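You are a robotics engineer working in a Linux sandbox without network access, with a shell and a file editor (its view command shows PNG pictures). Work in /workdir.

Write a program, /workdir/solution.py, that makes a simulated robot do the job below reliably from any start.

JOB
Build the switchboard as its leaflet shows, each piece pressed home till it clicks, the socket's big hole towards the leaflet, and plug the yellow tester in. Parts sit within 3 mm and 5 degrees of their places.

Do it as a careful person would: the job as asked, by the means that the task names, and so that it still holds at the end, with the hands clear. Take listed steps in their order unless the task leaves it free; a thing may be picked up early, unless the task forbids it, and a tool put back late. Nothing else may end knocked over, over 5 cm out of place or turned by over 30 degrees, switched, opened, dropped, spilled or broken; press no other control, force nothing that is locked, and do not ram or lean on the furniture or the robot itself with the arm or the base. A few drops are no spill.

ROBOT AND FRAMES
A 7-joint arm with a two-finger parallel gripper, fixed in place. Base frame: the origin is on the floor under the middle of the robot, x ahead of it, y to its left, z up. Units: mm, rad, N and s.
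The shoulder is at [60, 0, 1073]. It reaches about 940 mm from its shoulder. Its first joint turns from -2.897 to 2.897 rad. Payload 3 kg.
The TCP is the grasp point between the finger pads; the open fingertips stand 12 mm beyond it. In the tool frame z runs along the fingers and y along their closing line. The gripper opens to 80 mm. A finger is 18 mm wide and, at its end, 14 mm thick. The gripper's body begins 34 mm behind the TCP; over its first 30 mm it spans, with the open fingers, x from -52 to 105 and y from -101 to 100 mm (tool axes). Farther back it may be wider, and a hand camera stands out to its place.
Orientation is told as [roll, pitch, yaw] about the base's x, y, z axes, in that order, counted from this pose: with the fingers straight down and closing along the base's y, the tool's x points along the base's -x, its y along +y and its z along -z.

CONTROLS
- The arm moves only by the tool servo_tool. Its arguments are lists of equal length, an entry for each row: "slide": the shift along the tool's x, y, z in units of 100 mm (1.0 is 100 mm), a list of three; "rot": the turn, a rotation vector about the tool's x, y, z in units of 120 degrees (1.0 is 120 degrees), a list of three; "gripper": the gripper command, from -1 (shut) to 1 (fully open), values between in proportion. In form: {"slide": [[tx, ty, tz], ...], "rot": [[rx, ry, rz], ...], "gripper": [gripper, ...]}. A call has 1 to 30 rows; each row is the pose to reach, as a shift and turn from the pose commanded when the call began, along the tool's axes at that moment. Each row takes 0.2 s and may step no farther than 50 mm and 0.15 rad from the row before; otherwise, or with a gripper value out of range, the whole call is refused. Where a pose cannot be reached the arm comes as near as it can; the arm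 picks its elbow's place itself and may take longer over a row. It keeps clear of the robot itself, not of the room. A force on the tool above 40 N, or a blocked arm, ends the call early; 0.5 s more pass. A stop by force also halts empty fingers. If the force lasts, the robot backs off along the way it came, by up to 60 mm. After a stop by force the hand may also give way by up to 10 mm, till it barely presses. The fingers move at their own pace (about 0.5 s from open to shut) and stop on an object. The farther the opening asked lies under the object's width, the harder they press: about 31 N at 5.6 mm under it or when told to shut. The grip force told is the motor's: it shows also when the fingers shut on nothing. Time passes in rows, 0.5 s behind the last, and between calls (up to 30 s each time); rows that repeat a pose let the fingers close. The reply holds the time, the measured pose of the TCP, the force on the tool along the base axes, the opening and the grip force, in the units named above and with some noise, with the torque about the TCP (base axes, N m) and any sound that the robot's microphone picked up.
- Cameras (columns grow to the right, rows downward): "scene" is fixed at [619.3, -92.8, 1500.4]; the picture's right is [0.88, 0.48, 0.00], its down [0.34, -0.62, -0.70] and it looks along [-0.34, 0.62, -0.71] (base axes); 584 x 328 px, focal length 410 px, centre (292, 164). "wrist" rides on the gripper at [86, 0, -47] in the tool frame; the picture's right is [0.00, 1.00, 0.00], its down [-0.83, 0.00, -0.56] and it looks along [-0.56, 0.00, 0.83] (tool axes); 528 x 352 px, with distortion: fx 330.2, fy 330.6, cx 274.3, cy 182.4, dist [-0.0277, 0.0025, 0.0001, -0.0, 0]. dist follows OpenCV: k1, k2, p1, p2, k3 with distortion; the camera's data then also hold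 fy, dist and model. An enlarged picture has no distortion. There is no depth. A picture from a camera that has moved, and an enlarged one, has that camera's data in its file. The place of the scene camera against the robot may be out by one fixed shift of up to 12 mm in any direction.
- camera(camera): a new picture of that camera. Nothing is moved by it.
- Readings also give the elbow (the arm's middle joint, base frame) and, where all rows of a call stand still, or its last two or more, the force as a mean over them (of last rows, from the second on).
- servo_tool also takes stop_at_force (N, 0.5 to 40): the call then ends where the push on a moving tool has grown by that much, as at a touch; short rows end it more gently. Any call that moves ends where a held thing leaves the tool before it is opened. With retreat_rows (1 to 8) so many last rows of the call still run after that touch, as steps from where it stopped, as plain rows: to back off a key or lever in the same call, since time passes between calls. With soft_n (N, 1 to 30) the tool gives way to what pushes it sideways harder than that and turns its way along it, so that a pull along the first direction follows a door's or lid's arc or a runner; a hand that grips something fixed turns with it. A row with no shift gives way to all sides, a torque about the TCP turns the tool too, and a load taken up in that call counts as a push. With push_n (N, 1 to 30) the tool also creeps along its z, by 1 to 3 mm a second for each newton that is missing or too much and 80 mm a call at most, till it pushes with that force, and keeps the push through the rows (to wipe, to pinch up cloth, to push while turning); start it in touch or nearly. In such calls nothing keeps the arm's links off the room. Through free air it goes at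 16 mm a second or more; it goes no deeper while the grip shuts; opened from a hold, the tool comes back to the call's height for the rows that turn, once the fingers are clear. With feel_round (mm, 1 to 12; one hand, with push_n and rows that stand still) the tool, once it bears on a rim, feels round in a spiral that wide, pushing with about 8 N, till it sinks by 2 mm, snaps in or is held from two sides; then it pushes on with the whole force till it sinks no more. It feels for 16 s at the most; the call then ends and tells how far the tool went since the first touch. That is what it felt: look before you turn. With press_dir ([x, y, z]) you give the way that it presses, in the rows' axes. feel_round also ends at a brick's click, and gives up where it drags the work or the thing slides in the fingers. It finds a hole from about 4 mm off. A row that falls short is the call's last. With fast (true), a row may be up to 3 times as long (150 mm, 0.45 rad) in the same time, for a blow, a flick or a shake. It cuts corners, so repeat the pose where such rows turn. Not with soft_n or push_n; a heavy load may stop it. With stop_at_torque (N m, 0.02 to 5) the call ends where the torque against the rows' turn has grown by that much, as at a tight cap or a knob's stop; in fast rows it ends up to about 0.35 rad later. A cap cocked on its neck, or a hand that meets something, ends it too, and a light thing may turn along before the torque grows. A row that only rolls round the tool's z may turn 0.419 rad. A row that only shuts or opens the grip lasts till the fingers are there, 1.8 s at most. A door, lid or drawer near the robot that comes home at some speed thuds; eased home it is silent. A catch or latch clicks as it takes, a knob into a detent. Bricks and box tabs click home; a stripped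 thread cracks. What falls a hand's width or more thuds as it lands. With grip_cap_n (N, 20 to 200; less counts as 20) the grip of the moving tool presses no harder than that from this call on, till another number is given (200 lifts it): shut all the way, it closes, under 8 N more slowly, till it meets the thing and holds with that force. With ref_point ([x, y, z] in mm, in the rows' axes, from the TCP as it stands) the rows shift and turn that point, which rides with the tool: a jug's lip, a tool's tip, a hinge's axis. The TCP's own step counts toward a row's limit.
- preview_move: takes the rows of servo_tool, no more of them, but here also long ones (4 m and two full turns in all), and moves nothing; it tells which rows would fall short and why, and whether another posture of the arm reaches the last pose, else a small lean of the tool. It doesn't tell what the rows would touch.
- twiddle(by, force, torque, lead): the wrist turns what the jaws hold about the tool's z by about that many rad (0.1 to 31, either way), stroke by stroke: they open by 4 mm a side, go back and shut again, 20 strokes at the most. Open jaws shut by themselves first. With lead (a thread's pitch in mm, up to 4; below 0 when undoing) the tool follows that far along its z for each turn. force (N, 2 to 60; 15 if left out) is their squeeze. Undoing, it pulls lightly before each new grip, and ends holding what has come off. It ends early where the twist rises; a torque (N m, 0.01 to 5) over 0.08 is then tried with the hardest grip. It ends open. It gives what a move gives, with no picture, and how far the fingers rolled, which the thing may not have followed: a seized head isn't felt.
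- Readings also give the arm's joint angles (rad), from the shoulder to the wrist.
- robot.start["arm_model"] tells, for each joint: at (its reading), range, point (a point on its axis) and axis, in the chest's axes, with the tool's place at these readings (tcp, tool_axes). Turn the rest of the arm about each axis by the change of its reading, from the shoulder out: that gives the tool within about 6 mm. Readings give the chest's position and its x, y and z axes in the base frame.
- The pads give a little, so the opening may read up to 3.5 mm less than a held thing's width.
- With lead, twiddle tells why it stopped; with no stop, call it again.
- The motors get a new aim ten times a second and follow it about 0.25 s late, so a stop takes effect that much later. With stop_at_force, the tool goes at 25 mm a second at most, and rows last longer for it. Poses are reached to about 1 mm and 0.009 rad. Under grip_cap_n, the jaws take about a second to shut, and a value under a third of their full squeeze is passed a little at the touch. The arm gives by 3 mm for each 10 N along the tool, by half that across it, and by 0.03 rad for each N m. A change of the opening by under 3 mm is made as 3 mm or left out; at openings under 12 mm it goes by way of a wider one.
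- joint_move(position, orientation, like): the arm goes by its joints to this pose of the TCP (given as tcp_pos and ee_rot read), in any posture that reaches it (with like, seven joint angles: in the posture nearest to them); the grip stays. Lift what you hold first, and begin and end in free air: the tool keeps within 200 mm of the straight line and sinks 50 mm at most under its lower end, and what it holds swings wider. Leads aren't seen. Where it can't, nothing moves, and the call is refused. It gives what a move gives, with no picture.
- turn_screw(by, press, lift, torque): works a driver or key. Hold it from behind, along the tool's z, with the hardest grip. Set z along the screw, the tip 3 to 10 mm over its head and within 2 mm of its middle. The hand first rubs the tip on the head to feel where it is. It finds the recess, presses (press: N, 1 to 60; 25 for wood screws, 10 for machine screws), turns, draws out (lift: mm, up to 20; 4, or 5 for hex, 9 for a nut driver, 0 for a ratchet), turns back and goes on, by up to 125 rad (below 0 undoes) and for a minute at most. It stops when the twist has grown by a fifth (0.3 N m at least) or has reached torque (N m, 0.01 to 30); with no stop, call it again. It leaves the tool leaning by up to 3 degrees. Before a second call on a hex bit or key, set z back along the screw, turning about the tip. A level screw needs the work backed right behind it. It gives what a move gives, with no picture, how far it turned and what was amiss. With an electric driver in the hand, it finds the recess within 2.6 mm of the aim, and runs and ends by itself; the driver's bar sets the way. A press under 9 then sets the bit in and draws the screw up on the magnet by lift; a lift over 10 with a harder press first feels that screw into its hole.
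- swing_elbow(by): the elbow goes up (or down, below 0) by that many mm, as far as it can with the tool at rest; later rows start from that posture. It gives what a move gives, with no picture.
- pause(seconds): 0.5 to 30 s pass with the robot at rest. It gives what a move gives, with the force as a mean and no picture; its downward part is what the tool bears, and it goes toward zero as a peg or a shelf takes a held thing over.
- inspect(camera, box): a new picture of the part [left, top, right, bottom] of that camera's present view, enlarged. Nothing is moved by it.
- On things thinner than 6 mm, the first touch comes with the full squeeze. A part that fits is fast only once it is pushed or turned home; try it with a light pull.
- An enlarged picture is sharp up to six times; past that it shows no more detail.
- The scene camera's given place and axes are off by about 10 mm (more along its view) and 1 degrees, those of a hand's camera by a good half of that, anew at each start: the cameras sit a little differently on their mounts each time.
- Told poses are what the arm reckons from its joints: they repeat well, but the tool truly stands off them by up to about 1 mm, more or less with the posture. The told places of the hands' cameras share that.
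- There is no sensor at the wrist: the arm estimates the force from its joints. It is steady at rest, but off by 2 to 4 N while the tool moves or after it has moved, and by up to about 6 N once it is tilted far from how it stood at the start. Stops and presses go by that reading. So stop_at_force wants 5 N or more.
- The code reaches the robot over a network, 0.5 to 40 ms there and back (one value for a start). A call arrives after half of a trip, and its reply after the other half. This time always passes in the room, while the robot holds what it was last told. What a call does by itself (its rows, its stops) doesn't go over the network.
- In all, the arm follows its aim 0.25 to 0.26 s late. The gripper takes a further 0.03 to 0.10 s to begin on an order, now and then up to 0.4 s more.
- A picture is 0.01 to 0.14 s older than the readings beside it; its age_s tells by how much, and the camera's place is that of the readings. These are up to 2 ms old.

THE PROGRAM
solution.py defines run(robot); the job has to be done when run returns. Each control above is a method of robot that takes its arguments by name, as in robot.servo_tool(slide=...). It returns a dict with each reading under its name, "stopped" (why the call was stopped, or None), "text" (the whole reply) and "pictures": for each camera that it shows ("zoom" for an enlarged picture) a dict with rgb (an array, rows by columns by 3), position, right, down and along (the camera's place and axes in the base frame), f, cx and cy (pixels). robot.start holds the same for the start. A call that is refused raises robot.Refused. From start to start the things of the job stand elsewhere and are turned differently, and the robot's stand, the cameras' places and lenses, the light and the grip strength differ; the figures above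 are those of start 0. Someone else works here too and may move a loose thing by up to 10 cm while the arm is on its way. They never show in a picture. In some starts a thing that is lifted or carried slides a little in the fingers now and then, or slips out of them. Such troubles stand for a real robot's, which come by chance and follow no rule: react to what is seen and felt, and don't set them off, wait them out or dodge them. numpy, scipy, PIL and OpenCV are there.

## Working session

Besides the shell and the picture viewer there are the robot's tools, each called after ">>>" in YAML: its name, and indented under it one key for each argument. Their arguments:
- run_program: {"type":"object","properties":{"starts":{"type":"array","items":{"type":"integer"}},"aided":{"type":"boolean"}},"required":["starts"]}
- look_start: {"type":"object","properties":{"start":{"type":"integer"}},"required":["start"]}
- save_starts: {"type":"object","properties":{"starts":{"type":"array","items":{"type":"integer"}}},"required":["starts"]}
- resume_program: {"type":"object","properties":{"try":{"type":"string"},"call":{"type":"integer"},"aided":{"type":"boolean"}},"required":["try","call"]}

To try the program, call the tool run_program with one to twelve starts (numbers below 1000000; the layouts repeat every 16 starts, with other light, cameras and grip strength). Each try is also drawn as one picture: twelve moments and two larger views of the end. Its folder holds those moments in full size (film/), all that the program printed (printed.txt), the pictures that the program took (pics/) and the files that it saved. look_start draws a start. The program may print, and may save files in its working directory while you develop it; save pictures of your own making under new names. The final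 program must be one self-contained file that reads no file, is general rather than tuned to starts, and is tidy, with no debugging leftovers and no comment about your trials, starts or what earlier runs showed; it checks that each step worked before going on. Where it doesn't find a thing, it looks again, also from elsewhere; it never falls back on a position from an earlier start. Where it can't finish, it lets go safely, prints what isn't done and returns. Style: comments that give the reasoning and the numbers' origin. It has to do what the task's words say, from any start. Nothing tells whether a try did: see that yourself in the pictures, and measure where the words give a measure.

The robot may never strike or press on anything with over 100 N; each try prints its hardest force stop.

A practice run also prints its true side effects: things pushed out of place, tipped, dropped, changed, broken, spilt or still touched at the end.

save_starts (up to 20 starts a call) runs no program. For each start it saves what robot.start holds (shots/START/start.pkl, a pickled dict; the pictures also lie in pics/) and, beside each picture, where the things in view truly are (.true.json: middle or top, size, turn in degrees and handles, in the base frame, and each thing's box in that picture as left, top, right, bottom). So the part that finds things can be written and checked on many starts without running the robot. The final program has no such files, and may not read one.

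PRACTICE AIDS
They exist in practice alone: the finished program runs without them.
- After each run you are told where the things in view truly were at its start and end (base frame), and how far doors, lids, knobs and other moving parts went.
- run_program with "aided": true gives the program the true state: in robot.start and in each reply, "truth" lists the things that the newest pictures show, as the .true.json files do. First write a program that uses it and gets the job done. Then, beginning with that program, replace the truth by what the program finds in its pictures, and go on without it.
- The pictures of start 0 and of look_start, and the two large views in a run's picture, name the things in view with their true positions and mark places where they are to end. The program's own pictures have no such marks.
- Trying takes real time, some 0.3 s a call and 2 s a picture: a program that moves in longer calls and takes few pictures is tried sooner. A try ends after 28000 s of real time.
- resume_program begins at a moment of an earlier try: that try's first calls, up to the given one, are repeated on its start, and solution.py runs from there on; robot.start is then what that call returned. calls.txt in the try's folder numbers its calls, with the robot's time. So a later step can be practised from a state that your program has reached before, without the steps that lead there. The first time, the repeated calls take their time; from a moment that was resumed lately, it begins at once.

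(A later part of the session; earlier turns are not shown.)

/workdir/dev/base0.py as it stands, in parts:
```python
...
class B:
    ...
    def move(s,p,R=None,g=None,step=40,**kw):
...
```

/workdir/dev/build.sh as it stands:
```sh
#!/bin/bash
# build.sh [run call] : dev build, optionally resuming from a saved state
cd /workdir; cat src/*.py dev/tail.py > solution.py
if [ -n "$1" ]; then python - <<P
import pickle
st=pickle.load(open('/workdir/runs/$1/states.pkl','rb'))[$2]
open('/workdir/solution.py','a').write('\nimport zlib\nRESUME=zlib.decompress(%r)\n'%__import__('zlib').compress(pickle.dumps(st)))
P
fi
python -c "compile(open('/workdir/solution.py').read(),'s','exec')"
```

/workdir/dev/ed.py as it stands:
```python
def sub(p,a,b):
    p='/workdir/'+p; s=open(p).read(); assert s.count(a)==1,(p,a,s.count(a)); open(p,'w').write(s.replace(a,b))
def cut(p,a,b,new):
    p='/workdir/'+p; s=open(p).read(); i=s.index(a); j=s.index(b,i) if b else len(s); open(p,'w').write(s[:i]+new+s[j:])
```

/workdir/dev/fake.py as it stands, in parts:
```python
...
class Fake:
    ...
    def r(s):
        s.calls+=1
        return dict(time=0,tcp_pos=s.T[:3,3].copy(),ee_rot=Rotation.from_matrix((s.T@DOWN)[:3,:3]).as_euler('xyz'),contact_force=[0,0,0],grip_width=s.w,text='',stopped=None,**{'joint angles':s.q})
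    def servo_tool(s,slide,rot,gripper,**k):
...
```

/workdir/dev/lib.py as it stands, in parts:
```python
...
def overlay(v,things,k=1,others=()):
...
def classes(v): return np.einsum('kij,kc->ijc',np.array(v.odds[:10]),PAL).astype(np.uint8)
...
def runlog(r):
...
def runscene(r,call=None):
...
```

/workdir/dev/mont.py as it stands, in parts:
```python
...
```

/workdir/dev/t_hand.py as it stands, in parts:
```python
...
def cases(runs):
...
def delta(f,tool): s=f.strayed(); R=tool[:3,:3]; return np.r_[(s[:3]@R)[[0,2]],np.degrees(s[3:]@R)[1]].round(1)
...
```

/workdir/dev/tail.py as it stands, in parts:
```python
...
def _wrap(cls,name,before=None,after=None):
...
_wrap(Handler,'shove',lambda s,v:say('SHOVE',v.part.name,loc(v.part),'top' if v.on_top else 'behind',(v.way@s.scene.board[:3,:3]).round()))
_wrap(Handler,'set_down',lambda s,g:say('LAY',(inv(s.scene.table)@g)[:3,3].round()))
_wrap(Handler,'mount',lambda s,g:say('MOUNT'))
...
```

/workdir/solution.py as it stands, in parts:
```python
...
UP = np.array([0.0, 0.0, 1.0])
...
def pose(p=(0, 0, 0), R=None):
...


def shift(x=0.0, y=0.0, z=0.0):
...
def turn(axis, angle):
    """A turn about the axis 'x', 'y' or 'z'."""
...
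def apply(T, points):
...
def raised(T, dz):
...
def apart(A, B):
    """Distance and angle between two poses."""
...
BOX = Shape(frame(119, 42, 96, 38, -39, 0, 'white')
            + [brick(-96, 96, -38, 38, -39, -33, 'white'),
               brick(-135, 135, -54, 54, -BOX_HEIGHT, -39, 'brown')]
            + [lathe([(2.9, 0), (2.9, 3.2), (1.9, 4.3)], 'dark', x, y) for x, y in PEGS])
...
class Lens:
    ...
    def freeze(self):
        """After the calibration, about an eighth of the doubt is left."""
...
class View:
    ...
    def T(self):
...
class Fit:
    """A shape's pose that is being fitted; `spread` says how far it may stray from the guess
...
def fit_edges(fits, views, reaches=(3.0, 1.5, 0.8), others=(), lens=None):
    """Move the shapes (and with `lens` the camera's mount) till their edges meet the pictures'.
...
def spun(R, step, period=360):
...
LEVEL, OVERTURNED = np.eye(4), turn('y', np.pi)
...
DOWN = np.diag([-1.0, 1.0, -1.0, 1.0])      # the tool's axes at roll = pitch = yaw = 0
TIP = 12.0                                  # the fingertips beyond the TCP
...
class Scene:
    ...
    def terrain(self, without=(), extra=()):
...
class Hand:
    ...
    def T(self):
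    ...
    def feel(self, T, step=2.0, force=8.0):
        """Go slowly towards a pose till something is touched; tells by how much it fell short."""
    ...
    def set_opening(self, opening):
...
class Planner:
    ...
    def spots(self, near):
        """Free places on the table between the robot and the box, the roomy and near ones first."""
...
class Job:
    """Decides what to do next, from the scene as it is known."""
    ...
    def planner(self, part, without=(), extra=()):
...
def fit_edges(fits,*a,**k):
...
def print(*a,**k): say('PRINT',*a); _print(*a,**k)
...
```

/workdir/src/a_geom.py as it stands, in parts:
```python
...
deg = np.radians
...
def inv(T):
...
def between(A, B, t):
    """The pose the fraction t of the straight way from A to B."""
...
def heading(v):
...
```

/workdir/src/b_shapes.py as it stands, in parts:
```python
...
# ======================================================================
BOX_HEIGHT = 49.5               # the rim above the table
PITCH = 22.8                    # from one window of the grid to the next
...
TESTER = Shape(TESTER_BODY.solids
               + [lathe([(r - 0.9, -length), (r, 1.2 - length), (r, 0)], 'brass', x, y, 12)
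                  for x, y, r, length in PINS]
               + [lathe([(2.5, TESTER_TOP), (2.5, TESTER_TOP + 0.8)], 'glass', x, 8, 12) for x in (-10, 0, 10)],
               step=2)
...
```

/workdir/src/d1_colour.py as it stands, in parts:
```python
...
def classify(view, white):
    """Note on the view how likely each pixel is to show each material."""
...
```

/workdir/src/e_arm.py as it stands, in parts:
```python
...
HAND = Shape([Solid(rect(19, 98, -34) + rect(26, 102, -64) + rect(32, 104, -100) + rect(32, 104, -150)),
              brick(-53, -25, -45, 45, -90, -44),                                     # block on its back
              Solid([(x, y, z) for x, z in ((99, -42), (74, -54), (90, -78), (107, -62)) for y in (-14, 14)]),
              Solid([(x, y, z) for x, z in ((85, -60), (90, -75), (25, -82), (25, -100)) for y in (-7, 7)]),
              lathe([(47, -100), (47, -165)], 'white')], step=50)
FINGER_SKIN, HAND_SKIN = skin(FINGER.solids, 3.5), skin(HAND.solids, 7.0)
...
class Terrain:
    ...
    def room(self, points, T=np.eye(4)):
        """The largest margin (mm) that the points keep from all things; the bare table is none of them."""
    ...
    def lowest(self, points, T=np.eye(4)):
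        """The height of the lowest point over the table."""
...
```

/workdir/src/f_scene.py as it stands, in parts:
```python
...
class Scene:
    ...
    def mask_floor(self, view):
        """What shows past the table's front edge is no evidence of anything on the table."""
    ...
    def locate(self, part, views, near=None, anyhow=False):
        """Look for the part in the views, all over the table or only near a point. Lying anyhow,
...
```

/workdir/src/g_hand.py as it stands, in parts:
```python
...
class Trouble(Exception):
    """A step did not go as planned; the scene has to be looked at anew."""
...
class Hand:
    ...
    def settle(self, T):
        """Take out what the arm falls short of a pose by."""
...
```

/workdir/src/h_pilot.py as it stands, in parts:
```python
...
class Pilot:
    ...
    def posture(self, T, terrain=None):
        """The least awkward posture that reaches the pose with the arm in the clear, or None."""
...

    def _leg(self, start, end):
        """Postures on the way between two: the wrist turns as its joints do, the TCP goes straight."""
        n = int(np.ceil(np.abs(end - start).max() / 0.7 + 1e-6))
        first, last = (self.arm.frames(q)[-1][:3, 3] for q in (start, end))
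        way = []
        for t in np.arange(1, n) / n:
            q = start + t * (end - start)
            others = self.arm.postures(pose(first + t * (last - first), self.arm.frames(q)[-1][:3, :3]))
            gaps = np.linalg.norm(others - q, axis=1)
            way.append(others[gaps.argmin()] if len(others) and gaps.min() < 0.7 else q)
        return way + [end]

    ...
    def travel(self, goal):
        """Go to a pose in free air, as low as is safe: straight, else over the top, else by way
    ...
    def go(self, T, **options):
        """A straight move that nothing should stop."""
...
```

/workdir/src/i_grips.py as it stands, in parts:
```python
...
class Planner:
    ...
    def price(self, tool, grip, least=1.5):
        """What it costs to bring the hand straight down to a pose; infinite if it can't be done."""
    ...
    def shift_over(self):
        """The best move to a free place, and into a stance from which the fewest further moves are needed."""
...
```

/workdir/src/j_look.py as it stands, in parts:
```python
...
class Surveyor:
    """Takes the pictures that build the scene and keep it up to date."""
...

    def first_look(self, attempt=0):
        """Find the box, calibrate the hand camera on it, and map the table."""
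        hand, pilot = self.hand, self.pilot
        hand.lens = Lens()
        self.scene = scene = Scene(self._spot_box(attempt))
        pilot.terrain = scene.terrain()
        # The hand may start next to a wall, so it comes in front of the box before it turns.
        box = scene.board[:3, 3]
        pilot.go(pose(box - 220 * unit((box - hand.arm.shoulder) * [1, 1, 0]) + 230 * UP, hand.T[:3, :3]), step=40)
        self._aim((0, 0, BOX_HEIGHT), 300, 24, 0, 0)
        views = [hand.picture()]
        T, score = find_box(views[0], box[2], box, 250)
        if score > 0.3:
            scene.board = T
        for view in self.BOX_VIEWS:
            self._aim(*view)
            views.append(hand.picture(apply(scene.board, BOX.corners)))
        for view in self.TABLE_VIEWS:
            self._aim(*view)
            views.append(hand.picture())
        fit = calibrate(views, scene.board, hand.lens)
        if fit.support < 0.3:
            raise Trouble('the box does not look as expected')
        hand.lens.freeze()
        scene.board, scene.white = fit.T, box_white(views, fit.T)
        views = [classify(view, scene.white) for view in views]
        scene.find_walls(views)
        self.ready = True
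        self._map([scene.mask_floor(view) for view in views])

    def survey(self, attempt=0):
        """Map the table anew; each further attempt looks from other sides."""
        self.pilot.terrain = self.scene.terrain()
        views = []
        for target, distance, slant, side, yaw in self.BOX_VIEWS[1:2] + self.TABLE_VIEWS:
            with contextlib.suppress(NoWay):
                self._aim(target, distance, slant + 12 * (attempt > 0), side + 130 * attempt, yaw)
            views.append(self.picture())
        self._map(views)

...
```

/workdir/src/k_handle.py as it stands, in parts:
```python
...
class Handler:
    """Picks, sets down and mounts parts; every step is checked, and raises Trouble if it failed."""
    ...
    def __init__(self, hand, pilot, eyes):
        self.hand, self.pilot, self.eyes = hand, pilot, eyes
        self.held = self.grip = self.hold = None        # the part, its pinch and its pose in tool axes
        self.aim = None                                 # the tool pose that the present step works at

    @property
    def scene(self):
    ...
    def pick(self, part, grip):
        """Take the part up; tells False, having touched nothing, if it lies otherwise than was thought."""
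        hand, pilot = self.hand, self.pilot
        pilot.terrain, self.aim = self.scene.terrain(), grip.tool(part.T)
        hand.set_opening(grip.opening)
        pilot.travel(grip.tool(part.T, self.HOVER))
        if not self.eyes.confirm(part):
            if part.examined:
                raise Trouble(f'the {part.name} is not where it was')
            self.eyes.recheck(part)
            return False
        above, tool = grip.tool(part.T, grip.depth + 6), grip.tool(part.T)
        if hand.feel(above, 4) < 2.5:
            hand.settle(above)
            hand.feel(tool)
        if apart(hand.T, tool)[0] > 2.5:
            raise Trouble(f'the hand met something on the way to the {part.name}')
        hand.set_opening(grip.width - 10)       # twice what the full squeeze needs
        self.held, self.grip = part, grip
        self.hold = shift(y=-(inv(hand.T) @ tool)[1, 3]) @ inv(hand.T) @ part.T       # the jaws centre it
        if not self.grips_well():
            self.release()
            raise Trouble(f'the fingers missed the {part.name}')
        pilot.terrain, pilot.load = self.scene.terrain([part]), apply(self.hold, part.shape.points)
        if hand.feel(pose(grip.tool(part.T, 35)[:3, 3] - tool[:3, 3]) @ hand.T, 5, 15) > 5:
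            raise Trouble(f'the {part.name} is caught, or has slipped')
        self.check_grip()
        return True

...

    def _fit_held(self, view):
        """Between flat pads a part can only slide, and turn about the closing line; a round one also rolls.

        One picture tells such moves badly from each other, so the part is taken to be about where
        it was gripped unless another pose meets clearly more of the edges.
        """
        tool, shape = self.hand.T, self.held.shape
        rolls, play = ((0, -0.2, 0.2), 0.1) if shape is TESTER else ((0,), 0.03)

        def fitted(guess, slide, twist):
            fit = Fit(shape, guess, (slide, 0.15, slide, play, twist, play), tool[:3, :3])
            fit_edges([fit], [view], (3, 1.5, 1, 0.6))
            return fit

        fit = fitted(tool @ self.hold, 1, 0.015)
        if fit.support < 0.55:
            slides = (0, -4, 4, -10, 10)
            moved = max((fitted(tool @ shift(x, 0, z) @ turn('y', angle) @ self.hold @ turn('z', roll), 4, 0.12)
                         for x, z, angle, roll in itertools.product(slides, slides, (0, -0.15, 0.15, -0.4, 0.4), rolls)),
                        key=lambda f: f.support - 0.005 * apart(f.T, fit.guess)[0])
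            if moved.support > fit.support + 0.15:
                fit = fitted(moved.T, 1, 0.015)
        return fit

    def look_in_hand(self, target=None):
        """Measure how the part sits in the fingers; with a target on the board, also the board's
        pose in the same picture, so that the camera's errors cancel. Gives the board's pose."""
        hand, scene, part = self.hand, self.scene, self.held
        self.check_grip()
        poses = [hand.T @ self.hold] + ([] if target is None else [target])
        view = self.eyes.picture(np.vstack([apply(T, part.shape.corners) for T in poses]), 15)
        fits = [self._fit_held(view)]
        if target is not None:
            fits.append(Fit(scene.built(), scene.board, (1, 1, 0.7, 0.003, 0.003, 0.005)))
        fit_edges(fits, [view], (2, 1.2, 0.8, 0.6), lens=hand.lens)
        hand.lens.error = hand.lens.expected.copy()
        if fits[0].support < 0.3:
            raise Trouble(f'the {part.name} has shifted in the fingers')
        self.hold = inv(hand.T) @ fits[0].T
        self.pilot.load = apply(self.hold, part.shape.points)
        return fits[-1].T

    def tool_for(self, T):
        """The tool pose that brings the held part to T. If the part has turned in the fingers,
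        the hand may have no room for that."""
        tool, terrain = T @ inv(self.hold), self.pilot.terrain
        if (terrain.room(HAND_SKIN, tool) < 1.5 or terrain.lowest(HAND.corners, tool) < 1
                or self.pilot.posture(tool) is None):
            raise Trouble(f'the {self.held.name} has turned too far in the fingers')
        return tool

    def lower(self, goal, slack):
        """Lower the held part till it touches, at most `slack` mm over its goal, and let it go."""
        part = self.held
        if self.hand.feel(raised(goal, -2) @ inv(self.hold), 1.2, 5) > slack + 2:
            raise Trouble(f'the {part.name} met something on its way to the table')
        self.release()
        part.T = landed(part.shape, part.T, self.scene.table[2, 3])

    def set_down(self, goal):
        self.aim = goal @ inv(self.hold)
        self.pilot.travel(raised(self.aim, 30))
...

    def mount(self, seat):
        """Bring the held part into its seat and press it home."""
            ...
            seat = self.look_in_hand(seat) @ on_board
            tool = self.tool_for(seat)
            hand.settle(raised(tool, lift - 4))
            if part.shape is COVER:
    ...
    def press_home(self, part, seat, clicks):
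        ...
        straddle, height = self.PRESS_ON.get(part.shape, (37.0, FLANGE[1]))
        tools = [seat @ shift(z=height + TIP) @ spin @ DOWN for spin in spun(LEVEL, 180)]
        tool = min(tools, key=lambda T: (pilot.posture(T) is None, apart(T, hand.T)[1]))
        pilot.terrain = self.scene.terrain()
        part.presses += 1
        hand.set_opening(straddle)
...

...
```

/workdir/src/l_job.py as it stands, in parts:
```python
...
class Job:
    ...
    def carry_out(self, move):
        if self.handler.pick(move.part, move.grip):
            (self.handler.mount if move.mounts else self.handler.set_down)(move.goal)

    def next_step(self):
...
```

```bash
cd /workdir; dev/e <<'E'
from ed import *
sub('src/j_look.py','''    def first_look(self, attempt=0):
''','''    def _touch_rim(self, board):
        """The height of the box's rim, felt with the shut fingers beside the peg at the socket's end."""
        hand, pilot = self.hand, self.pilot
        tool = pilot.either_way(board @ shift(107, -18, TIP) @ DOWN)
        hand.set_opening(0)
        pilot.travel(raised(tool, 60))
        hand.feel(raised(tool, 10), 5)
        hand.feel(raised(tool, -6), 1, 5)
        height = hand.T[2, 3] - TIP
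        pilot.go(raised(tool, 60))
        hand.set_opening(80)
        return height

    def first_look(self, attempt=0):
''')
sub('src/j_look.py','''        hand.lens.freeze()
        scene.board, scene.white''','''        # The pictures can't tell a box that stands 2 mm higher from a camera that sits 2 mm lower.
        higher = self._touch_rim(fit.T) - fit.T[2, 3]
        if abs(higher) < 4.5:
            fit = Fit(BOX, raised(fit.T, higher), (20, 20, 0.02, 0.002, 0.002, 0.1), start=fit.T)
            fit_edges([fit], views, (1.5, 1.5, 0.8, 0.8), lens=hand.lens)
        hand.lens.freeze()
        scene.board, scene.white''')
sub('src/h_pilot.py','''    def _leg(self, start, end):''','''    def either_way(self, T):
        """T, or T with the fingers exchanged: whichever is in reach and nearer."""
        return min((T, T @ turn('z', np.pi)), key=lambda T: (self.posture(T) is None, apart(T, self.hand.T)[1]))

    def _leg(self, start, end):''')
sub('src/k_handle.py','''        tools = [seat @ shift(z=height + TIP) @ spin @ DOWN for spin in spun(LEVEL, 180)]
        tool = min(tools, key=lambda T: (pilot.posture(T) is None, apart(T, hand.T)[1]))
        pilot.terrain = self.scene.terrain()
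''','''        pilot.terrain = self.scene.terrain()
        tool = pilot.either_way(seat @ shift(z=height + TIP) @ DOWN)
''')
E
dev/build.sh; cat >> solution.py <<'E'

_t=Surveyor._touch_rim
def _t1(s,b):
    h=_t(s,b); print('visual',b[:3,3].round(2),'touch',round(h,2),'lens',s.hand.lens.error.round(4).tolist()); return h
Surveyor._touch_rim=_t1
def _work(s):
    s.eyes.first_look(); S=s.scene; h=s.hand; print('final',S.board[:3,3].round(2),h.lens.error.round(4).tolist())
    pl=s.planner(S.parts[1]); pl.terrain=S.terrain(); spot=pl.spots(apply(S.table,(100,-120,0)))[0][1]
    for op in (0,50):
        tool=s.pilot.either_way(pose(spot+TIP*UP,S.board[:3,:3])@DOWN); h.set_opening(op); s.pilot.travel(raised(tool,50)); h.feel(raised(tool,10),5); h.feel(raised(tool,-6),1,5); print('table',op,h.T[2,3].round(2),h.force, h.reading['stopped']); s.pilot.go(raised(tool,50))
Job.work=_work
E
```

```text
(no output)
```

>>> run_program:
  starts: [37,40,34,33]
  aided: true

```text
start 37: the program ran to its end; ended at 158 s after 81 calls; force stops 0; side effects: none; picture: runs/019_start37/film.png
truly, at the start (base frame, mm): module grid middle [253.0, 676.0, 737.0], turned 54.0 degrees; light switch middle [341.0, 469.0, 731.0], turned -108.0 degrees; circuit breaker middle [462.0, 365.0, 731.0], turned -155.0 degrees; pilot lamp module middle [393.0, 540.0, 731.0], turned 56.0 degrees; power switch middle [417.0, 429.0, 731.0], turned 55.0 degrees; three-pin module middle [556.0, 667.0, 735.0], turned -127.0 degrees; cover plate middle [633.0, 456.0, 732.0], turned 45.0 degrees; socket tester middle [588.0, 607.0, 745.0], turned 136.0 degrees; plunger middle [774.0, 152.0, 739.0], turned -45.0 degrees; valve body middle [729.0, 277.0, 740.0], turned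 -45.0 degrees; plunger middle [803.0, 124.0, 739.0], turned -45.0 degrees; red terminal cap middle [834.0, 92.0, 738.0], turned -45.0 degrees; small parts board middle [834.0, 92.0, 727.0], turned -45.0 degrees
truly, at the end (base frame, mm): module grid middle [253.0, 676.0, 737.0], turned 54.0 degrees; light switch middle [341.0, 469.0, 731.0], turned -108.0 degrees; circuit breaker middle [462.0, 365.0, 731.0], turned -155.0 degrees; pilot lamp module middle [393.0, 540.0, 731.0], turned 56.0 degrees; power switch middle [417.0, 429.0, 731.0], turned 55.0 degrees; three-pin module middle [556.0, 667.0, 735.0], turned -127.0 degrees; cover plate middle [633.0, 456.0, 732.0], turned 45.0 degrees; socket tester middle [588.0, 607.0, 745.0], turned 136.0 degrees; plate rest middle [633.0, 456.0, 723.0], turned -45.0 degrees; pin block middle [626.0, 625.0, 731.0], turned -44.0 degrees; valve body middle [729.0, 277.0, 740.0], turned -45.0 degrees
visual [476.73 610.8  771.15] touch 770.2 lens [1.9837, 3.7297, -0.0546, 0.0087, 0.0076, 0.0074, 0.0026]
final [476.73 610.9  770.2 ] [1.7209, 3.3514, -0.2027, 0.0083, 0.0085, 0.0074, 0.0063]
table 0 732.2 [1.4 0.8 3. ] stopped in row 12: the force on the tool changed by as much as was asked; the commanded pose now lies on the row's line, as far along as the tool got
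table 50 732.4 [3.  2.  2.4] stopped in row 12: the force on the tool changed by as much as was asked; the commanded pose now lies on the row's line, as far along as the tool got
Not done: grid, first light switch, second light switch, bell button, circuit breaker, pilot lamp, power switch, socket, cover, tester

start 40: the program ran to its end; ended at 140 s after 72 calls; force stops 0; side effects: none; picture: runs/019_start40/film.png
truly, at the start (base frame, mm): module grid middle [752.0, 526.0, 737.0], turned -5.0 degrees; light switch middle [640.0, 337.0, 731.0], turned 25.0 degrees; light switch middle [750.0, 81.0, 731.0], turned 106.0 degrees; bell button middle [814.0, 400.0, 737.0], turned -63.0 degrees; pilot lamp module middle [515.0, 301.0, 731.0], turned -176.0 degrees; power switch middle [636.0, 256.0, 731.0], turned 126.0 degrees; three-pin module middle [532.0, 235.0, 735.0], turned 80.0 degrees; cover plate middle [500.0, 71.0, 730.0], turned -149.0 degrees; socket tester middle [796.0, 156.0, 741.0], turned 4.0 degrees; plate rest middle [615.0, 95.0, 723.0], turned -81.0 degrees; valve body middle [661.0, -120.0, 740.0], turned -90.0 degrees; plunger middle [605.0, -240.0, 739.0], turned -90.0 degrees; diaphragm middle [765.0, -85.0, 728.0], turned -90.0 degrees; plunger middle [605.0, -280.0, 739.0], turned -90.0 degrees; diaphragm middle [765.0, -145.0, 728.0], turned -90.0 degrees; red terminal cap middle [605.0, -325.0, 738.0], turned -90.0 degrees
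truly, at the end (base frame, mm): module grid middle [752.0, 526.0, 737.0], turned -5.0 degrees; light switch middle [640.0, 337.0, 731.0], turned 25.0 degrees; light switch middle [750.0, 81.0, 731.0], turned 106.0 degrees; bell button middle [814.0, 400.0, 737.0], turned -63.0 degrees; circuit breaker middle [632.0, 429.0, 731.0], turned -89.0 degrees; pilot lamp module middle [515.0, 301.0, 731.0], turned -176.0 degrees; power switch middle [636.0, 256.0, 731.0], turned 126.0 degrees; three-pin module middle [532.0, 235.0, 735.0], turned 80.0 degrees; cover plate middle [500.0, 71.0, 730.0], turned -149.0 degrees; socket tester middle [796.0, 156.0, 741.0], turned 4.0 degrees; plate rest middle [752.0, 526.0, 727.0], turned -95.0 degrees; plate rest middle [615.0, 95.0, 723.0], turned -81.0 degrees; pin block middle [835.0, 205.0, 731.0], turned -90.0 degrees
visual [718.61 295.58 771.61] touch 770.7 lens [-1.7561, -0.137, -8.0456, 0.009, 0.0027, -0.0006, -0.0067]
final [718.76 295.52 770.7 ] [-2.3157, -0.1328, -7.3419, 0.0096, 0.0044, -0.0004, -0.006]
table 0 732.3 [0.2 1.2 2.1] stopped in row 17: the force on the tool changed by as much as was asked; the commanded pose now lies on the row's line, as far along as the tool got
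table 50 732.3 [-0.4 -0.5  1.3] stopped in row 16: the force on the tool changed by as much as was asked; the commanded pose now lies on the row's line, as far along as the tool got
Not done: grid, first light switch, second light switch, bell button, circuit breaker, pilot lamp, power switch, socket, cover, tester

start 34: the program ran to its end; ended at 143 s after 76 calls; force stops 0; side effects: none; picture: runs/019_start34/film.png
truly, at the start (base frame, mm): module grid middle [725.0, 350.0, 737.0], turned -4.0 degrees; light switch middle [614.0, 149.0, 731.0], turned -157.0 degrees; bell button middle [798.0, 215.0, 731.0], turned -25.0 degrees; pilot lamp module middle [540.0, 163.0, 731.0], turned 5.0 degrees; power switch middle [525.0, 43.0, 731.0], turned -39.0 degrees; three-pin module middle [837.0, 128.0, 735.0], turned -85.0 degrees; cover plate middle [573.0, -58.0, 730.0], turned -5.0 degrees; socket tester middle [799.0, 86.0, 741.0], turned -168.0 degrees; valve body middle [661.0, -270.0, 740.0], turned -90.0 degrees; plunger middle [605.0, -390.0, 739.0], turned -90.0 degrees; plate rest middle [720.0, -75.0, 723.0], turned -90.0 degrees; plunger middle [605.0, -430.0, 739.0], turned -90.0 degrees
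truly, at the end (base frame, mm): module grid middle [725.0, 350.0, 737.0], turned -4.0 degrees; light switch middle [442.0, 182.0, 731.0], turned -85.0 degrees; light switch middle [614.0, 149.0, 731.0], turned -157.0 degrees; bell button middle [798.0, 215.0, 731.0], turned -25.0 degrees; circuit breaker middle [523.0, 265.0, 731.0], turned -85.0 degrees; pilot lamp module middle [540.0, 163.0, 731.0], turned 5.0 degrees; power switch middle [525.0, 43.0, 731.0], turned -39.0 degrees; three-pin module middle [837.0, 128.0, 735.0], turned -85.0 degrees; cover plate middle [573.0, -58.0, 730.0], turned -5.0 degrees; socket tester middle [799.0, 86.0, 741.0], turned -168.0 degrees; plate rest middle [720.0, -75.0, 723.0], turned -90.0 degrees; pin block middle [837.0, 55.0, 731.0], turned -93.0 degrees; plate rest middle [725.0, 350.0, 727.0], turned -94.0 degrees; diaphragm middle [765.0, -235.0, 728.0], turned -90.0 degrees; switchboard leaflet middle [985.0, 71.0, 853.0], turned -93.0 degrees; plunger guide middle [835.0, -235.0, 746.0], turned -90.0 degrees
visual [720.53 144.86 768.99] touch 769.3 lens [-1.5199, -4.2352, -4.3234, -0.0088, 0.0121, 0.005, 0.004]
final [720.52 144.86 769.3 ] [-1.5138, -4.1226, -4.4059, -0.0087, 0.012, 0.005, 0.0035]
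table 0 734.4 [-0.6  0.9  0.6] stopped in row 11: the force on the tool changed by as much as was asked; the commanded pose now lies on the row's line, as far along as the tool got
table 50 734.6 [-1.5  2.4  1.2] stopped in row 11: the force on the tool changed by as much as was asked; the commanded pose now lies on the row's line, as far along as the tool got
Not done: grid, first light switch, second light switch, bell button, circuit breaker, pilot lamp, power switch, socket, cover, tester

start 33: the program ran to its end; ended at 141 s after 74 calls; force stops 0; side effects: none; picture: runs/019_start33/film.png
truly, at the start (base frame, mm): module grid middle [673.0, 321.0, 737.0], turned 4.0 degrees; light switch middle [468.0, 31.0, 731.0], turned 10.0 degrees; light switch middle [500.0, 274.0, 731.0], turned -126.0 degrees; bell button middle [589.0, 170.0, 731.0], turned 141.0 degrees; circuit breaker middle [422.0, 88.0, 731.0], turned -88.0 degrees; pilot lamp module middle [574.0, 63.0, 731.0], turned 83.0 degrees; power switch middle [497.0, 113.0, 731.0], turned 140.0 degrees; three-pin module middle [750.0, 106.0, 735.0], turned -168.0 degrees; cover plate middle [637.0, -170.0, 729.0], turned -178.0 degrees; socket tester middle [586.0, 17.0, 741.0], turned 155.0 degrees
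truly, at the end (base frame, mm): module grid middle [673.0, 321.0, 737.0], turned 4.0 degrees; light switch middle [468.0, 31.0, 731.0], turned 10.0 degrees; light switch middle [500.0, 274.0, 731.0], turned -126.0 degrees; circuit breaker middle [422.0, 88.0, 731.0], turned -88.0 degrees; power switch middle [497.0, 113.0, 731.0], turned 140.0 degrees; three-pin module middle [750.0, 106.0, 735.0], turned -168.0 degrees; cover plate middle [637.0, -170.0, 729.0], turned -178.0 degrees; socket tester middle [586.0, 17.0, 741.0], turned 155.0 degrees; plate rest middle [670.0, -125.0, 723.0], turned -90.0 degrees; pin block middle [785.0, 5.0, 731.0], turned -90.0 degrees; valve body middle [611.0, -320.0, 740.0], turned -90.0 degrees; diaphragm middle [715.0, -285.0, 728.0], turned -90.0 degrees; plunger guide middle [785.0, -285.0, 746.0], turned -90.0 degrees; diaphragm middle [715.0, -345.0, 728.0], turned -90.0 degrees; plate rest middle [673.0, 321.0, 727.0], turned -86.0 degrees; plunger guide middle [785.0, -360.0, 746.0], turned -90.0 degrees
visual [671.17  94.13 771.35] touch 771.4 lens [0.3156, -5.0685, 2.9051, 0.0057, -0.0031, -0.0025, -0.0069]
final [671.16  94.12 771.4 ] [0.2723, -5.0759, 2.8556, 0.0056, -0.003, -0.0026, -0.0069]
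table 0 733.4 [2.2 1.2 1.2] stopped in row 12: the force on the tool changed by as much as was asked; the commanded pose now lies on the row's line, as far along as the tool got
table 50 733.4 [2.7 1.6 0.9] stopped in row 13: the force on the tool changed by as much as was asked; the commanded pose now lies on the row's line, as far along as the tool got
Not done: grid, first light switch, second light switch, bell button, circuit breaker, pilot lamp, power switch, socket, cover, tester
```

```bash
cd /workdir; ls runs/019_start34/film; tail -18 runs/019_start34/calls.txt; tail -12 runs/019_start34/verbose.txt
```

```text
00_0s.png
01_11s.png
02_17s.png
03_29s.png
04_35s.png
05_71s.png
06_78s.png
07_103s.png
08_109s.png
09_124s.png
10_132s.png
11_143s.png
59 114.1 s joint_move
60 115.7 s joint_move
61 115.7 s inspect
62 117.3 s joint_move
63 118.8 s joint_move
64 118.9 s inspect
65 123.9 s servo_tool
66 125.6 s joint_move
67 127.2 s joint_move
68 129.3 s servo_tool
69 132.0 s servo_tool
70 133.1 s servo_tool
71 134.2 s servo_tool
72 135.0 s joint_move
73 137.1 s servo_tool
74 139.8 s servo_tool
75 140.9 s servo_tool
76 143.3 s servo_tool
36 p8 PRINT visual [720.53 144.86 768.99] touch 769.3 lens [-1.5199, -4.2352, -4.3234, -0.0088, 0.0121, 0.005, 0.004]
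50 p11  examine tester [59. 79. 21.] tilt 90 2.2mm 145.0d
64 p14  examine second light switch [ -37. -278.   10.] tilt 84 0.8mm 178.9d
64 p14 MAP missing []
64 p14 PRINT final [720.52 144.86 769.3 ] [-1.5138, -4.1226, -4.4059, -0.0087, 0.012, 0.005, 0.0035]
69 p14  feel short [-0.   0.3  8.8] STOP
69 p14 PRINT table 0 734.4 [-0.6  0.9  0.6] stopped in row 11: the force on the tool changed by as much as was asked; the commanded pose now lies on the row's line, as far along as the tool got
74 p14  feel short [0.3 0.4 9. ] STOP
74 p14 PRINT table 50 734.6 [-1.5  2.4  1.2] stopped in row 11: the force on the tool changed by as much as was asked; the commanded pose now lies on the row's line, as far along as the tool got
75 p14 BACKOUT
76 p14 PRINT Not done: grid, first light switch, second light switch, bell button, circuit breaker, pilot lamp, power switch, socket, cover, tester
76 p14 peak MB 465 cpu 48
```

View /workdir/runs/019_start34/film.png

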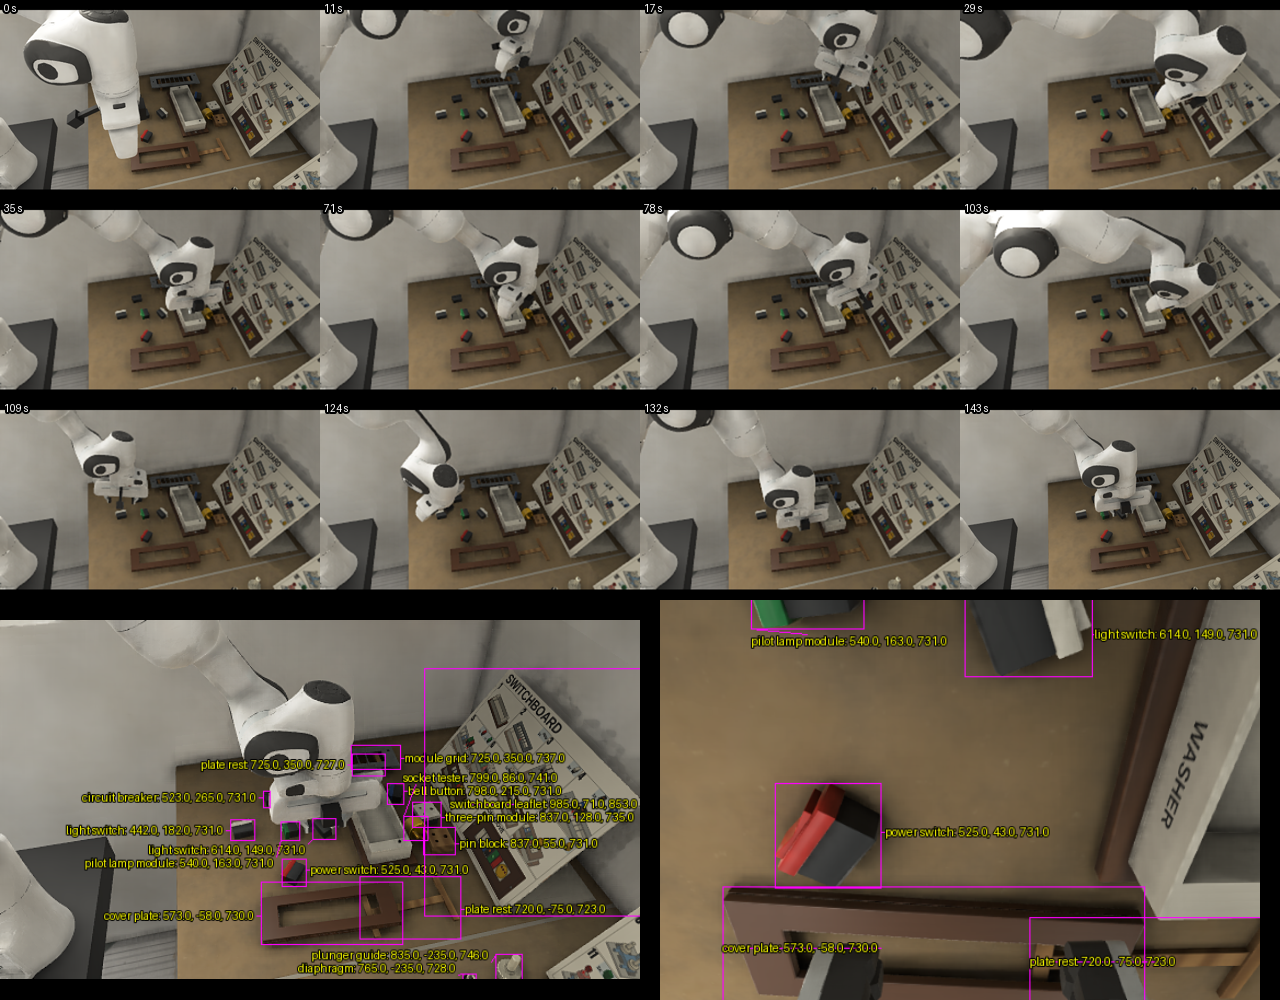

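```bash
cd /workdir; dev/e <<'E'
from ed import *
sub('src/b_shapes.py','BOX_HEIGHT = 49.5 ','BOX_HEIGHT = 50.0 ')
cut('src/k_handle.py','    def _fit_held(self, view):','    def look_in_hand','''    def _fit_held(self, view):
        """Between flat pads a part can only slide, and turn about the closing line; a round one also rolls.

        One picture tells such moves badly from each other. So the part is taken to be where it was
        gripped, or else to have slid the way its weight pulled, unless that is clearly not so.
        """
        tool, shape = self.hand.T, self.held.shape
        rolls, play = ((0, -0.2, 0.2), 0.1) if shape is TESTER else ((0,), 0.03)

        def fitted(hold, axes=LEVEL, across=0.7, along=0.7, twist=0.015):
            fit = Fit(shape, tool @ hold, (across, 0.15, along, play, twist, play), (tool @ axes)[:3, :3])
            fit_edges([fit], [view], (3, 1.5, 1, 0.6))
            return fit

        def merit(fit):
            return fit.shown * (fit.support - 0.3)

        fit = fitted(self.hold)
        if fit.support < 0.6:
            pulls = [turn('y', np.arctan2(-T[2, 0], -T[2, 2])) for T in (self.taken_at, tool)]
            slid = max((fitted(pose(way * axes[:3, 2]) @ self.hold, axes, along=2)
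                        for axes in pulls for way in (2, 4.5, 7, 10)), key=merit)
            if slid.support > fit.support + 0.1 and merit(slid) > merit(fit):
                fit = slid
        if fit.support < 0.35:
            slides = (0, -4, 4, -10, 10)
            moved = max((fitted(shift(x, 0, z) @ turn('y', angle) @ self.hold @ turn('z', roll), LEVEL, 4, 4, 0.12)
                         for x, z, angle, roll in itertools.product(slides, slides, (0, -0.15, 0.15, -0.4, 0.4), rolls)),
                        key=merit)
            if moved.support > 0.55:
                fit = fitted(inv(tool) @ moved.T)
        return fit

''')
sub('src/k_handle.py','''        self.aim = None                                 # the tool pose that the present step works at
''','''        self.taken_at = None                            # the tool pose at which it was taken up
        self.aim = None                                 # the tool pose that the present step works at
''')
sub('src/k_handle.py','''        self.held, self.grip = part, grip
''','''        self.held, self.grip, self.taken_at = part, grip, tool
''')
E
cat > dev/t_hand2.py <<'E'
from t_hand import *
import types
runs=sys.argv[1:]
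for r in runs:
  for r,k,v,shape,prior,d,w,sup,mount in cases([r]):
    before=runlog(r)[k-1].e
    if 'confirm' != before.get('tag'): continue
    tool=v.e['T']; h=types.SimpleNamespace(hand=types.SimpleNamespace(T=tool),held=types.SimpleNamespace(shape=shape),hold=prior,taken_at=before['T'])
    f=Handler._fit_held(h,v); f.guess=tool@prior; dl=delta(f,tool)
    if np.abs(dl).max()>1.2 or f.support<0.45: print(f'{r[-2:]} p{k} {v.e["things"][0][0][:3]} {"M" if mount else "L"} {dl} {f.support:.2f}x{f.shown:.0f} down {-tool[2,:3].round(1)}| was {d} {np.degrees(w).round()} {sup}',flush=True)
E
cd dev; (python t_hand2.py 018_start33 018_start34 018_start36 017_start46 017_start35 > /tmp/p1.txt 2>&1 &); python t_hand2.py 018_start37 018_start39 018_start40 > /tmp/p2.txt 2>&1; sleep 8; cat /tmp/p1.txt /tmp/p2.txt
```

```text
33 p63 SWI M [0.1 2.6 0.1] 0.68x326 down [ 0. -0.  1.]| was [0.5 0.  1.6] [-0. -0.  0.] 0.64
33 p92 TES L [-0.3  1.8  0. ] 0.66x149 down [-0.1 -0.   1. ]| was [ 0.2 -0.   0.7] [ 0.  0. -1.] 0.74
33 p96 SOC L [-0.2  1.8  0. ] 0.59x219 down [-0.1  0.   1. ]| was [-0.6 -0.1  0.9] [-1. -3. -1.] 0.84
34 p23 SWI L [-0.2 -0.2 -0.2] 0.44x345 down [-0.9 -0.   0.5]| was [ 0.4  0.1 -0.4] [1. 3. 1.] 0.78
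34 p31 BEL L [-0.  -0.8  0.1] 0.36x295 down [0.1 0.  1. ]| was [-1.3 -0.   0. ] [ 0.  0. -0.] 0.6
36 p42 BEL L [-3.5  2.5  0.2] 0.66x214 down [0.6 0.  0.8]| was [-1.1  0.  -1.9] [  0. -13.   0.] 0.79
35 p16 BRE L [-1.2 -0.5 -5.4] 0.60x143 down [-0.5  0.   0.9]| was [-0.9  0.  -0.7] [ 0. -6.  0.] 0.57
37 p37 POW L [ 0.   0.1 -0.1] 0.43x127 down [-0.9 -0.   0.5]| was [-14.5  -0.  -16.7] [  1. -23.  -1.] 0.84
39 p40 SWI L [ 0.2  0.4 -0.2] 0.40x131 down [ 0. -0.  1.]| was [ 3.5  0.  -3. ] [ 0. -5.  1.] 0.57
40 p13 BEL L [1.2 2.5 0.2] 0.66x220 down [ 0.4 -0.   0.9]| was [0.1 0.  0.2] [ 0.  0. -0.] 0.54
40 p37 LAM M [ 0.8  1.3 -0.3] 0.55x316 down [-0. -0.  1.]| was [0.3 0.  1. ] [ 0. -0. -0.] 0.75
40 p41 POW L [1.6 7.4 0.2] 0.44x337 down [-0.9 -0.   0.5]| was [-10.9   0.  -10.6] [-0. -1.  0.] 0.71
40 p47 POW M [ 0.1 -0.1 -0.5] 0.40x345 down [-0. -0.  1.]| was [ 3.3  0.1 -2.3] [-0. -0.  0.] 0.7
40 p59 SOC M [0.8 5.  0.5] 0.71x355 down [-0. -0.  1.]| was [1.2 0.1 4.6] [0. 1. 0.] 0.84
```

```bash
cd /workdir; dev/e <<'E'
from ed import *
cut('src/k_handle.py','    def tool_for(self, T):','    def lower(self','''    def has_room(self, T):
        """Whether the hand can bring the held part to T; the part may sit otherwise than was planned."""
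        tool, terrain = T @ inv(self.hold), self.pilot.terrain
        return (terrain.room(HAND_SKIN, tool) >= 1.5 and terrain.lowest(HAND.corners, tool) >= 1
                and self.pilot.posture(tool) is not None)

''')
cut('src/k_handle.py','    def set_down(self, goal):','    def mount(self','''    def set_down(self, goal, planned):
        """Set the held part down, righted from the planned tool pose as far as the hand has room to."""
        self.aim = planned
        self.pilot.travel(raised(planned, 30))
        self.look_in_hand()
        for share in (1, 0.5, 0):
            T = between(planned @ self.hold, goal, share)
            T = raised(T, -self.pilot.terrain.lowest(self.held.shape.corners, T))
            if self.has_room(T):
                self.hand.settle(raised(T @ inv(self.hold), 12))
                return self.lower(T, 6)
        raise Trouble(f'the {self.held.name} has turned too far in the fingers')

''')
sub('src/k_handle.py','''            tool = self.tool_for(seat)
''','''            if not self.has_room(seat):
                raise Trouble(f'the {part.name} has turned too far in the fingers')
            tool = seat @ inv(self.hold)
''')
sub('src/l_job.py','''        if self.handler.pick(move.part, move.grip):
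            (self.handler.mount if move.mounts else self.handler.set_down)(move.goal)
''','''        planned = move.goal @ inv(move.part.T) @ move.grip.tool(move.part.T)
        if not self.handler.pick(move.part, move.grip):
            return
        if move.mounts:
            self.handler.mount(move.goal)
        else:
            self.handler.set_down(move.goal, planned)
''')
sub('dev/tail.py',"_wrap(Handler,'set_down',lambda s,g:","_wrap(Handler,'set_down',lambda s,g,*a:")
E
dev/e <<'E'
from fake import *
from lib import *
S=runscene('018_start34',428); J=Job(Fake(34)); J.eyes.scene=S
L=runlog('018_start34'); e=L[44].e
J.hand.reading=dict(J.hand.reading); J.hand.reading['joint angles']=e['q']
p=S.parts[6]; pl=J.planner(p); m=pl.mount(p.T) or pl.shift_over()
planned = m.goal @ inv(p.T) @ m.grip.tool(p.T)
T2=e['things'][0][1]; aim=m.goal@inv(T2)@m.grip.tool(T2)
print((inv(S.table)@m.goal)[:3,3], apart(planned,aim))
for T in (planned,aim):
    for h in (0,30,50,100,200): print(h,J.pilot.posture(raised(T,h),pl.terrain))
E
```

```text
[  41.448 -214.366    1.61 ] (0.3342652796038985, 0.034986082525800384)
0 [ 0.615  0.747 -0.117  1.996 -0.691  1.251 -0.373]
30 [ 0.623  0.673 -0.123  2.03  -0.687  1.284 -0.398]
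50 [ 0.576  0.622 -0.072  2.047 -0.711  1.325 -0.398]
100 [ 0.589  0.506 -0.08   2.083 -0.7    1.388 -0.448]
200 [ 0.56   0.301 -0.034  2.099 -0.7    1.551 -0.548]
0 [ 0.633  0.768 -0.127  1.975 -0.688  1.284 -0.373]
30 [ 0.575  0.69  -0.065  2.006 -0.723  1.339 -0.373]
50 [ 0.6    0.642 -0.088  2.028 -0.708  1.354 -0.398]
100 [ 0.619  0.526 -0.103  2.066 -0.699  1.415 -0.448]
200 [ 0.609  0.32  -0.077  2.086 -0.703  1.573 -0.548]
```

```bash
cd /workdir; cat dev/fake.py; sed -n 428,447p runs/018_start34/calls.txt; dev/e <<'E'
from fake import *
from lib import *
import lib
S=runscene('018_start34',428); S.board=raised(S.board,0.5); J=Job(Fake(34)); J.eyes.scene=S
L=runlog('018_start34'); e=L[44].e
J.hand.reading=dict(J.hand.reading); J.hand.reading['joint angles']=L[43].e['q']
p=S.parts[6]; pl=J.planner(p); m=pl.mount(p.T) or pl.shift_over()
print((inv(S.table)@m.goal)[:3,3])
T2=e['things'][0][1]; tool=m.grip.tool(T2); aim=m.goal@inv(T2)@tool
here=raised(tool,35); J.hand.reading.update({'joint angles':e['q'],'tcp_pos':here[:3,3],'ee_rot':Rotation.from_matrix((here@DOWN)[:3,:3]).as_euler('xyz'),'grip_width':44})
P=J.pilot; P.terrain=pl.terrain; P.load=apply(inv(tool)@T2,p.shape.points)
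print(e['q'], P.posture(raised(aim,30)))
c=P._clear
def cl(way,points,margin):
    r=c(way,points,margin); print(r,margin,len(way)); return r
P._clear=cl
try: P.travel(raised(aim,30))
except Exception as x: print(repr(x))
E
```

```text
# kinematic stand-in for the robot: no physics, blank pictures
from lib import *
class Fake:
    class Refused(Exception): pass
    def __init__(s,n):
        s.start=pickle.load(open(f'/workdir/shots/{n}/start.pkl','rb')); s.arm=Arm(s.start); s.q=np.array(s.start['joint angles']); s.T=tool_pose(s.start); s.w=80; s.calls=0
    def r(s):
        s.calls+=1
        return dict(time=0,tcp_pos=s.T[:3,3].copy(),ee_rot=Rotation.from_matrix((s.T@DOWN)[:3,:3]).as_euler('xyz'),contact_force=[0,0,0],grip_width=s.w,text='',stopped=None,**{'joint angles':s.q})
    def servo_tool(s,slide,rot,gripper,**k):
        s.T=s.T@pose(np.array(slide[-1])*100,rotmat(np.array(rot[-1])*deg(120))); Q=s.arm.postures(s.T); s.w=40*(gripper[-1]+1)
        if len(Q): s.q=Q[((Q-s.q)**2).sum(1).argmin()]
        else: print('NO IK in servo')
        return s.r()
    def joint_move(s,position,orientation,like):
        s.q=np.array(like); s.T=s.arm.frames(s.q)[-1]; return s.r()
    def inspect(s,camera,box):
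        C=s.T@CAMERA
        return dict(pictures=dict(zoom=dict(rgb=np.zeros((352,528,3),np.uint8),position=C[:3,3],right=C[:3,0],down=C[:3,1],along=C[:3,2],f=330,cx=264,cy=176)))
428 600.7 s servo_tool
429 601.8 s servo_tool
430 603.3 s joint_move
431 604.7 s joint_move
432 606.2 s joint_move
433 607.6 s joint_move
434 607.6 s inspect
435 609.6 s servo_tool
436 610.3 s servo_tool
437 611.0 s servo_tool
438 611.8 s servo_tool
439 614.5 s servo_tool
440 615.4 s servo_tool
441 617.3 s servo_tool
442 619.7 s servo_tool
443 621.3 s joint_move
444 622.7 s joint_move
445 624.0 s joint_move
446 630.0 s servo_tool
447 630.9 s servo_tool
[  41.448 -214.366    1.61 ]
[ 0.703  0.435 -0.483  2.594  0.152  0.01   0.799] [ 0.574  0.689 -0.063  2.006 -0.723  1.34  -0.373]
True 12.0 3
```

```bash
cd /workdir; dev/e <<'E'
from fake import *
from lib import *
import lib
S=runscene('018_start34',428); S.board=raised(S.board,0.5); J=Job(Fake(34)); J.eyes.scene=S
L=runlog('018_start34'); e=L[44].e
J.hand.reading=dict(J.hand.reading); J.hand.reading['joint angles']=L[43].e['q']
p=S.parts[6]; pl=J.planner(p); m=pl.mount(p.T) or pl.shift_over()
T2=e['things'][0][1]; tool=m.grip.tool(T2); P=J.pilot
G=inv(T2)@tool
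for a in range(0,360,20):
    g=pose(apply(S.table,(-19,-184,0))*[1,1,0]+m.goal[:3,3]*[0,0,1],(turn('z',deg(a))@m.goal)[:3,:3]); aim=g@G
    pr=pl.price(aim,m.grip,7.5)
    if pr==np.inf: continue
    here=raised(tool,35); J.hand.reading.update({'joint angles':e['q'],'tcp_pos':here[:3,3],'ee_rot':Rotation.from_matrix((here@DOWN)[:3,:3]).as_euler('xyz'),'grip_width':44})
    P.terrain=pl.terrain; P.load=apply(inv(tool)@T2,p.shape.points)
    try: P.travel(raised(aim,30)); r='ok'
    except Exception as x: r=repr(x)
    print(a,round(pr,2),P.posture(raised(aim,30)),r)
E
```

```text
40 0.12 [ 0.775  0.62  -0.156  2.172 -1.218  1.05  -0.423] ok
60 0.22 [ 0.655  0.543 -0.067  2.315 -1.668  0.965 -0.323] ok
80 0.35 [ 0.514  0.49   0.006  2.422 -2.15   0.917 -0.223] ok
100 0.78 [ 0.518  0.462 -0.079  2.48  -2.649  0.858 -0.073] ok
```

```bash
cd /workdir; cat > dev/t_drop.py <<'E'
from lib import *
import time
r=sys.argv[1]; L=runlog(r)
for spec in sys.argv[2:]:
    call,a,b,k=map(int,spec.split(','))
    S=runscene(r,call); views=[S.mask_floor(classify(v,S.white)) for v in L[a:b+1]]; p=S.parts[k]; p.T=None
    for anyhow in (False,True):
        t0=time.time(); s=S.locate(p,views,anyhow=anyhow)
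        print(spec,anyhow,s and ((inv(S.table)@s.T)[:3,3].round(1),np.degrees(heading((inv(S.table)@s.T)[:3,0])).round(),np.degrees(np.arccos(s.T[2,2])).round(),'sup %.2f share %.2f'%(s.support,s.share)),round(time.time()-t0),flush=True)
E
cd dev; python t_drop.py 018_start33 92,13,18,0 147,22,27,0 194,34,39,0 238,46,51,0; dev/e 2>/dev/null; cd ..; dev/e <<'E'
from lib import *
r='018_start33'; L=runlog(r); S=runscene(r,92); ims=[]
for k in (13,14,17,22,23,26):
    v=classify(L[k],S.white); ims.append(np.vstack([overlay(v,[]),classes(v)]))
im=np.hstack(ims[:3]); im=np.vstack([im,np.hstack(ims[3:])]); cv2.imwrite('/tmp/a.png',cv2.resize(im,None,fx=.75,fy=.75,interpolation=cv2.INTER_AREA)[...,::-1])
E
```

```text
92,13,18,0 False None 2
92,13,18,0 True (array([-10.8,   1.9,  53.9]), np.float64(5.0), np.float64(6.0), 'sup 0.60 share 0.76') 5
147,22,27,0 False None 2
147,22,27,0 True (array([-10.8,   1.3,  53.5]), np.float64(4.0), np.float64(6.0), 'sup 0.55 share 0.75') 8
194,34,39,0 False None 2
194,34,39,0 True (array([-11.2,   2.3,  55.6]), np.float64(5.0), np.float64(7.0), 'sup 0.52 share 0.74') 8
238,46,51,0 False None 2
238,46,51,0 True (array([-10.4,   1.8,  54.2]), np.float64(4.0), np.float64(6.0), 'sup 0.52 share 0.73') 8
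```

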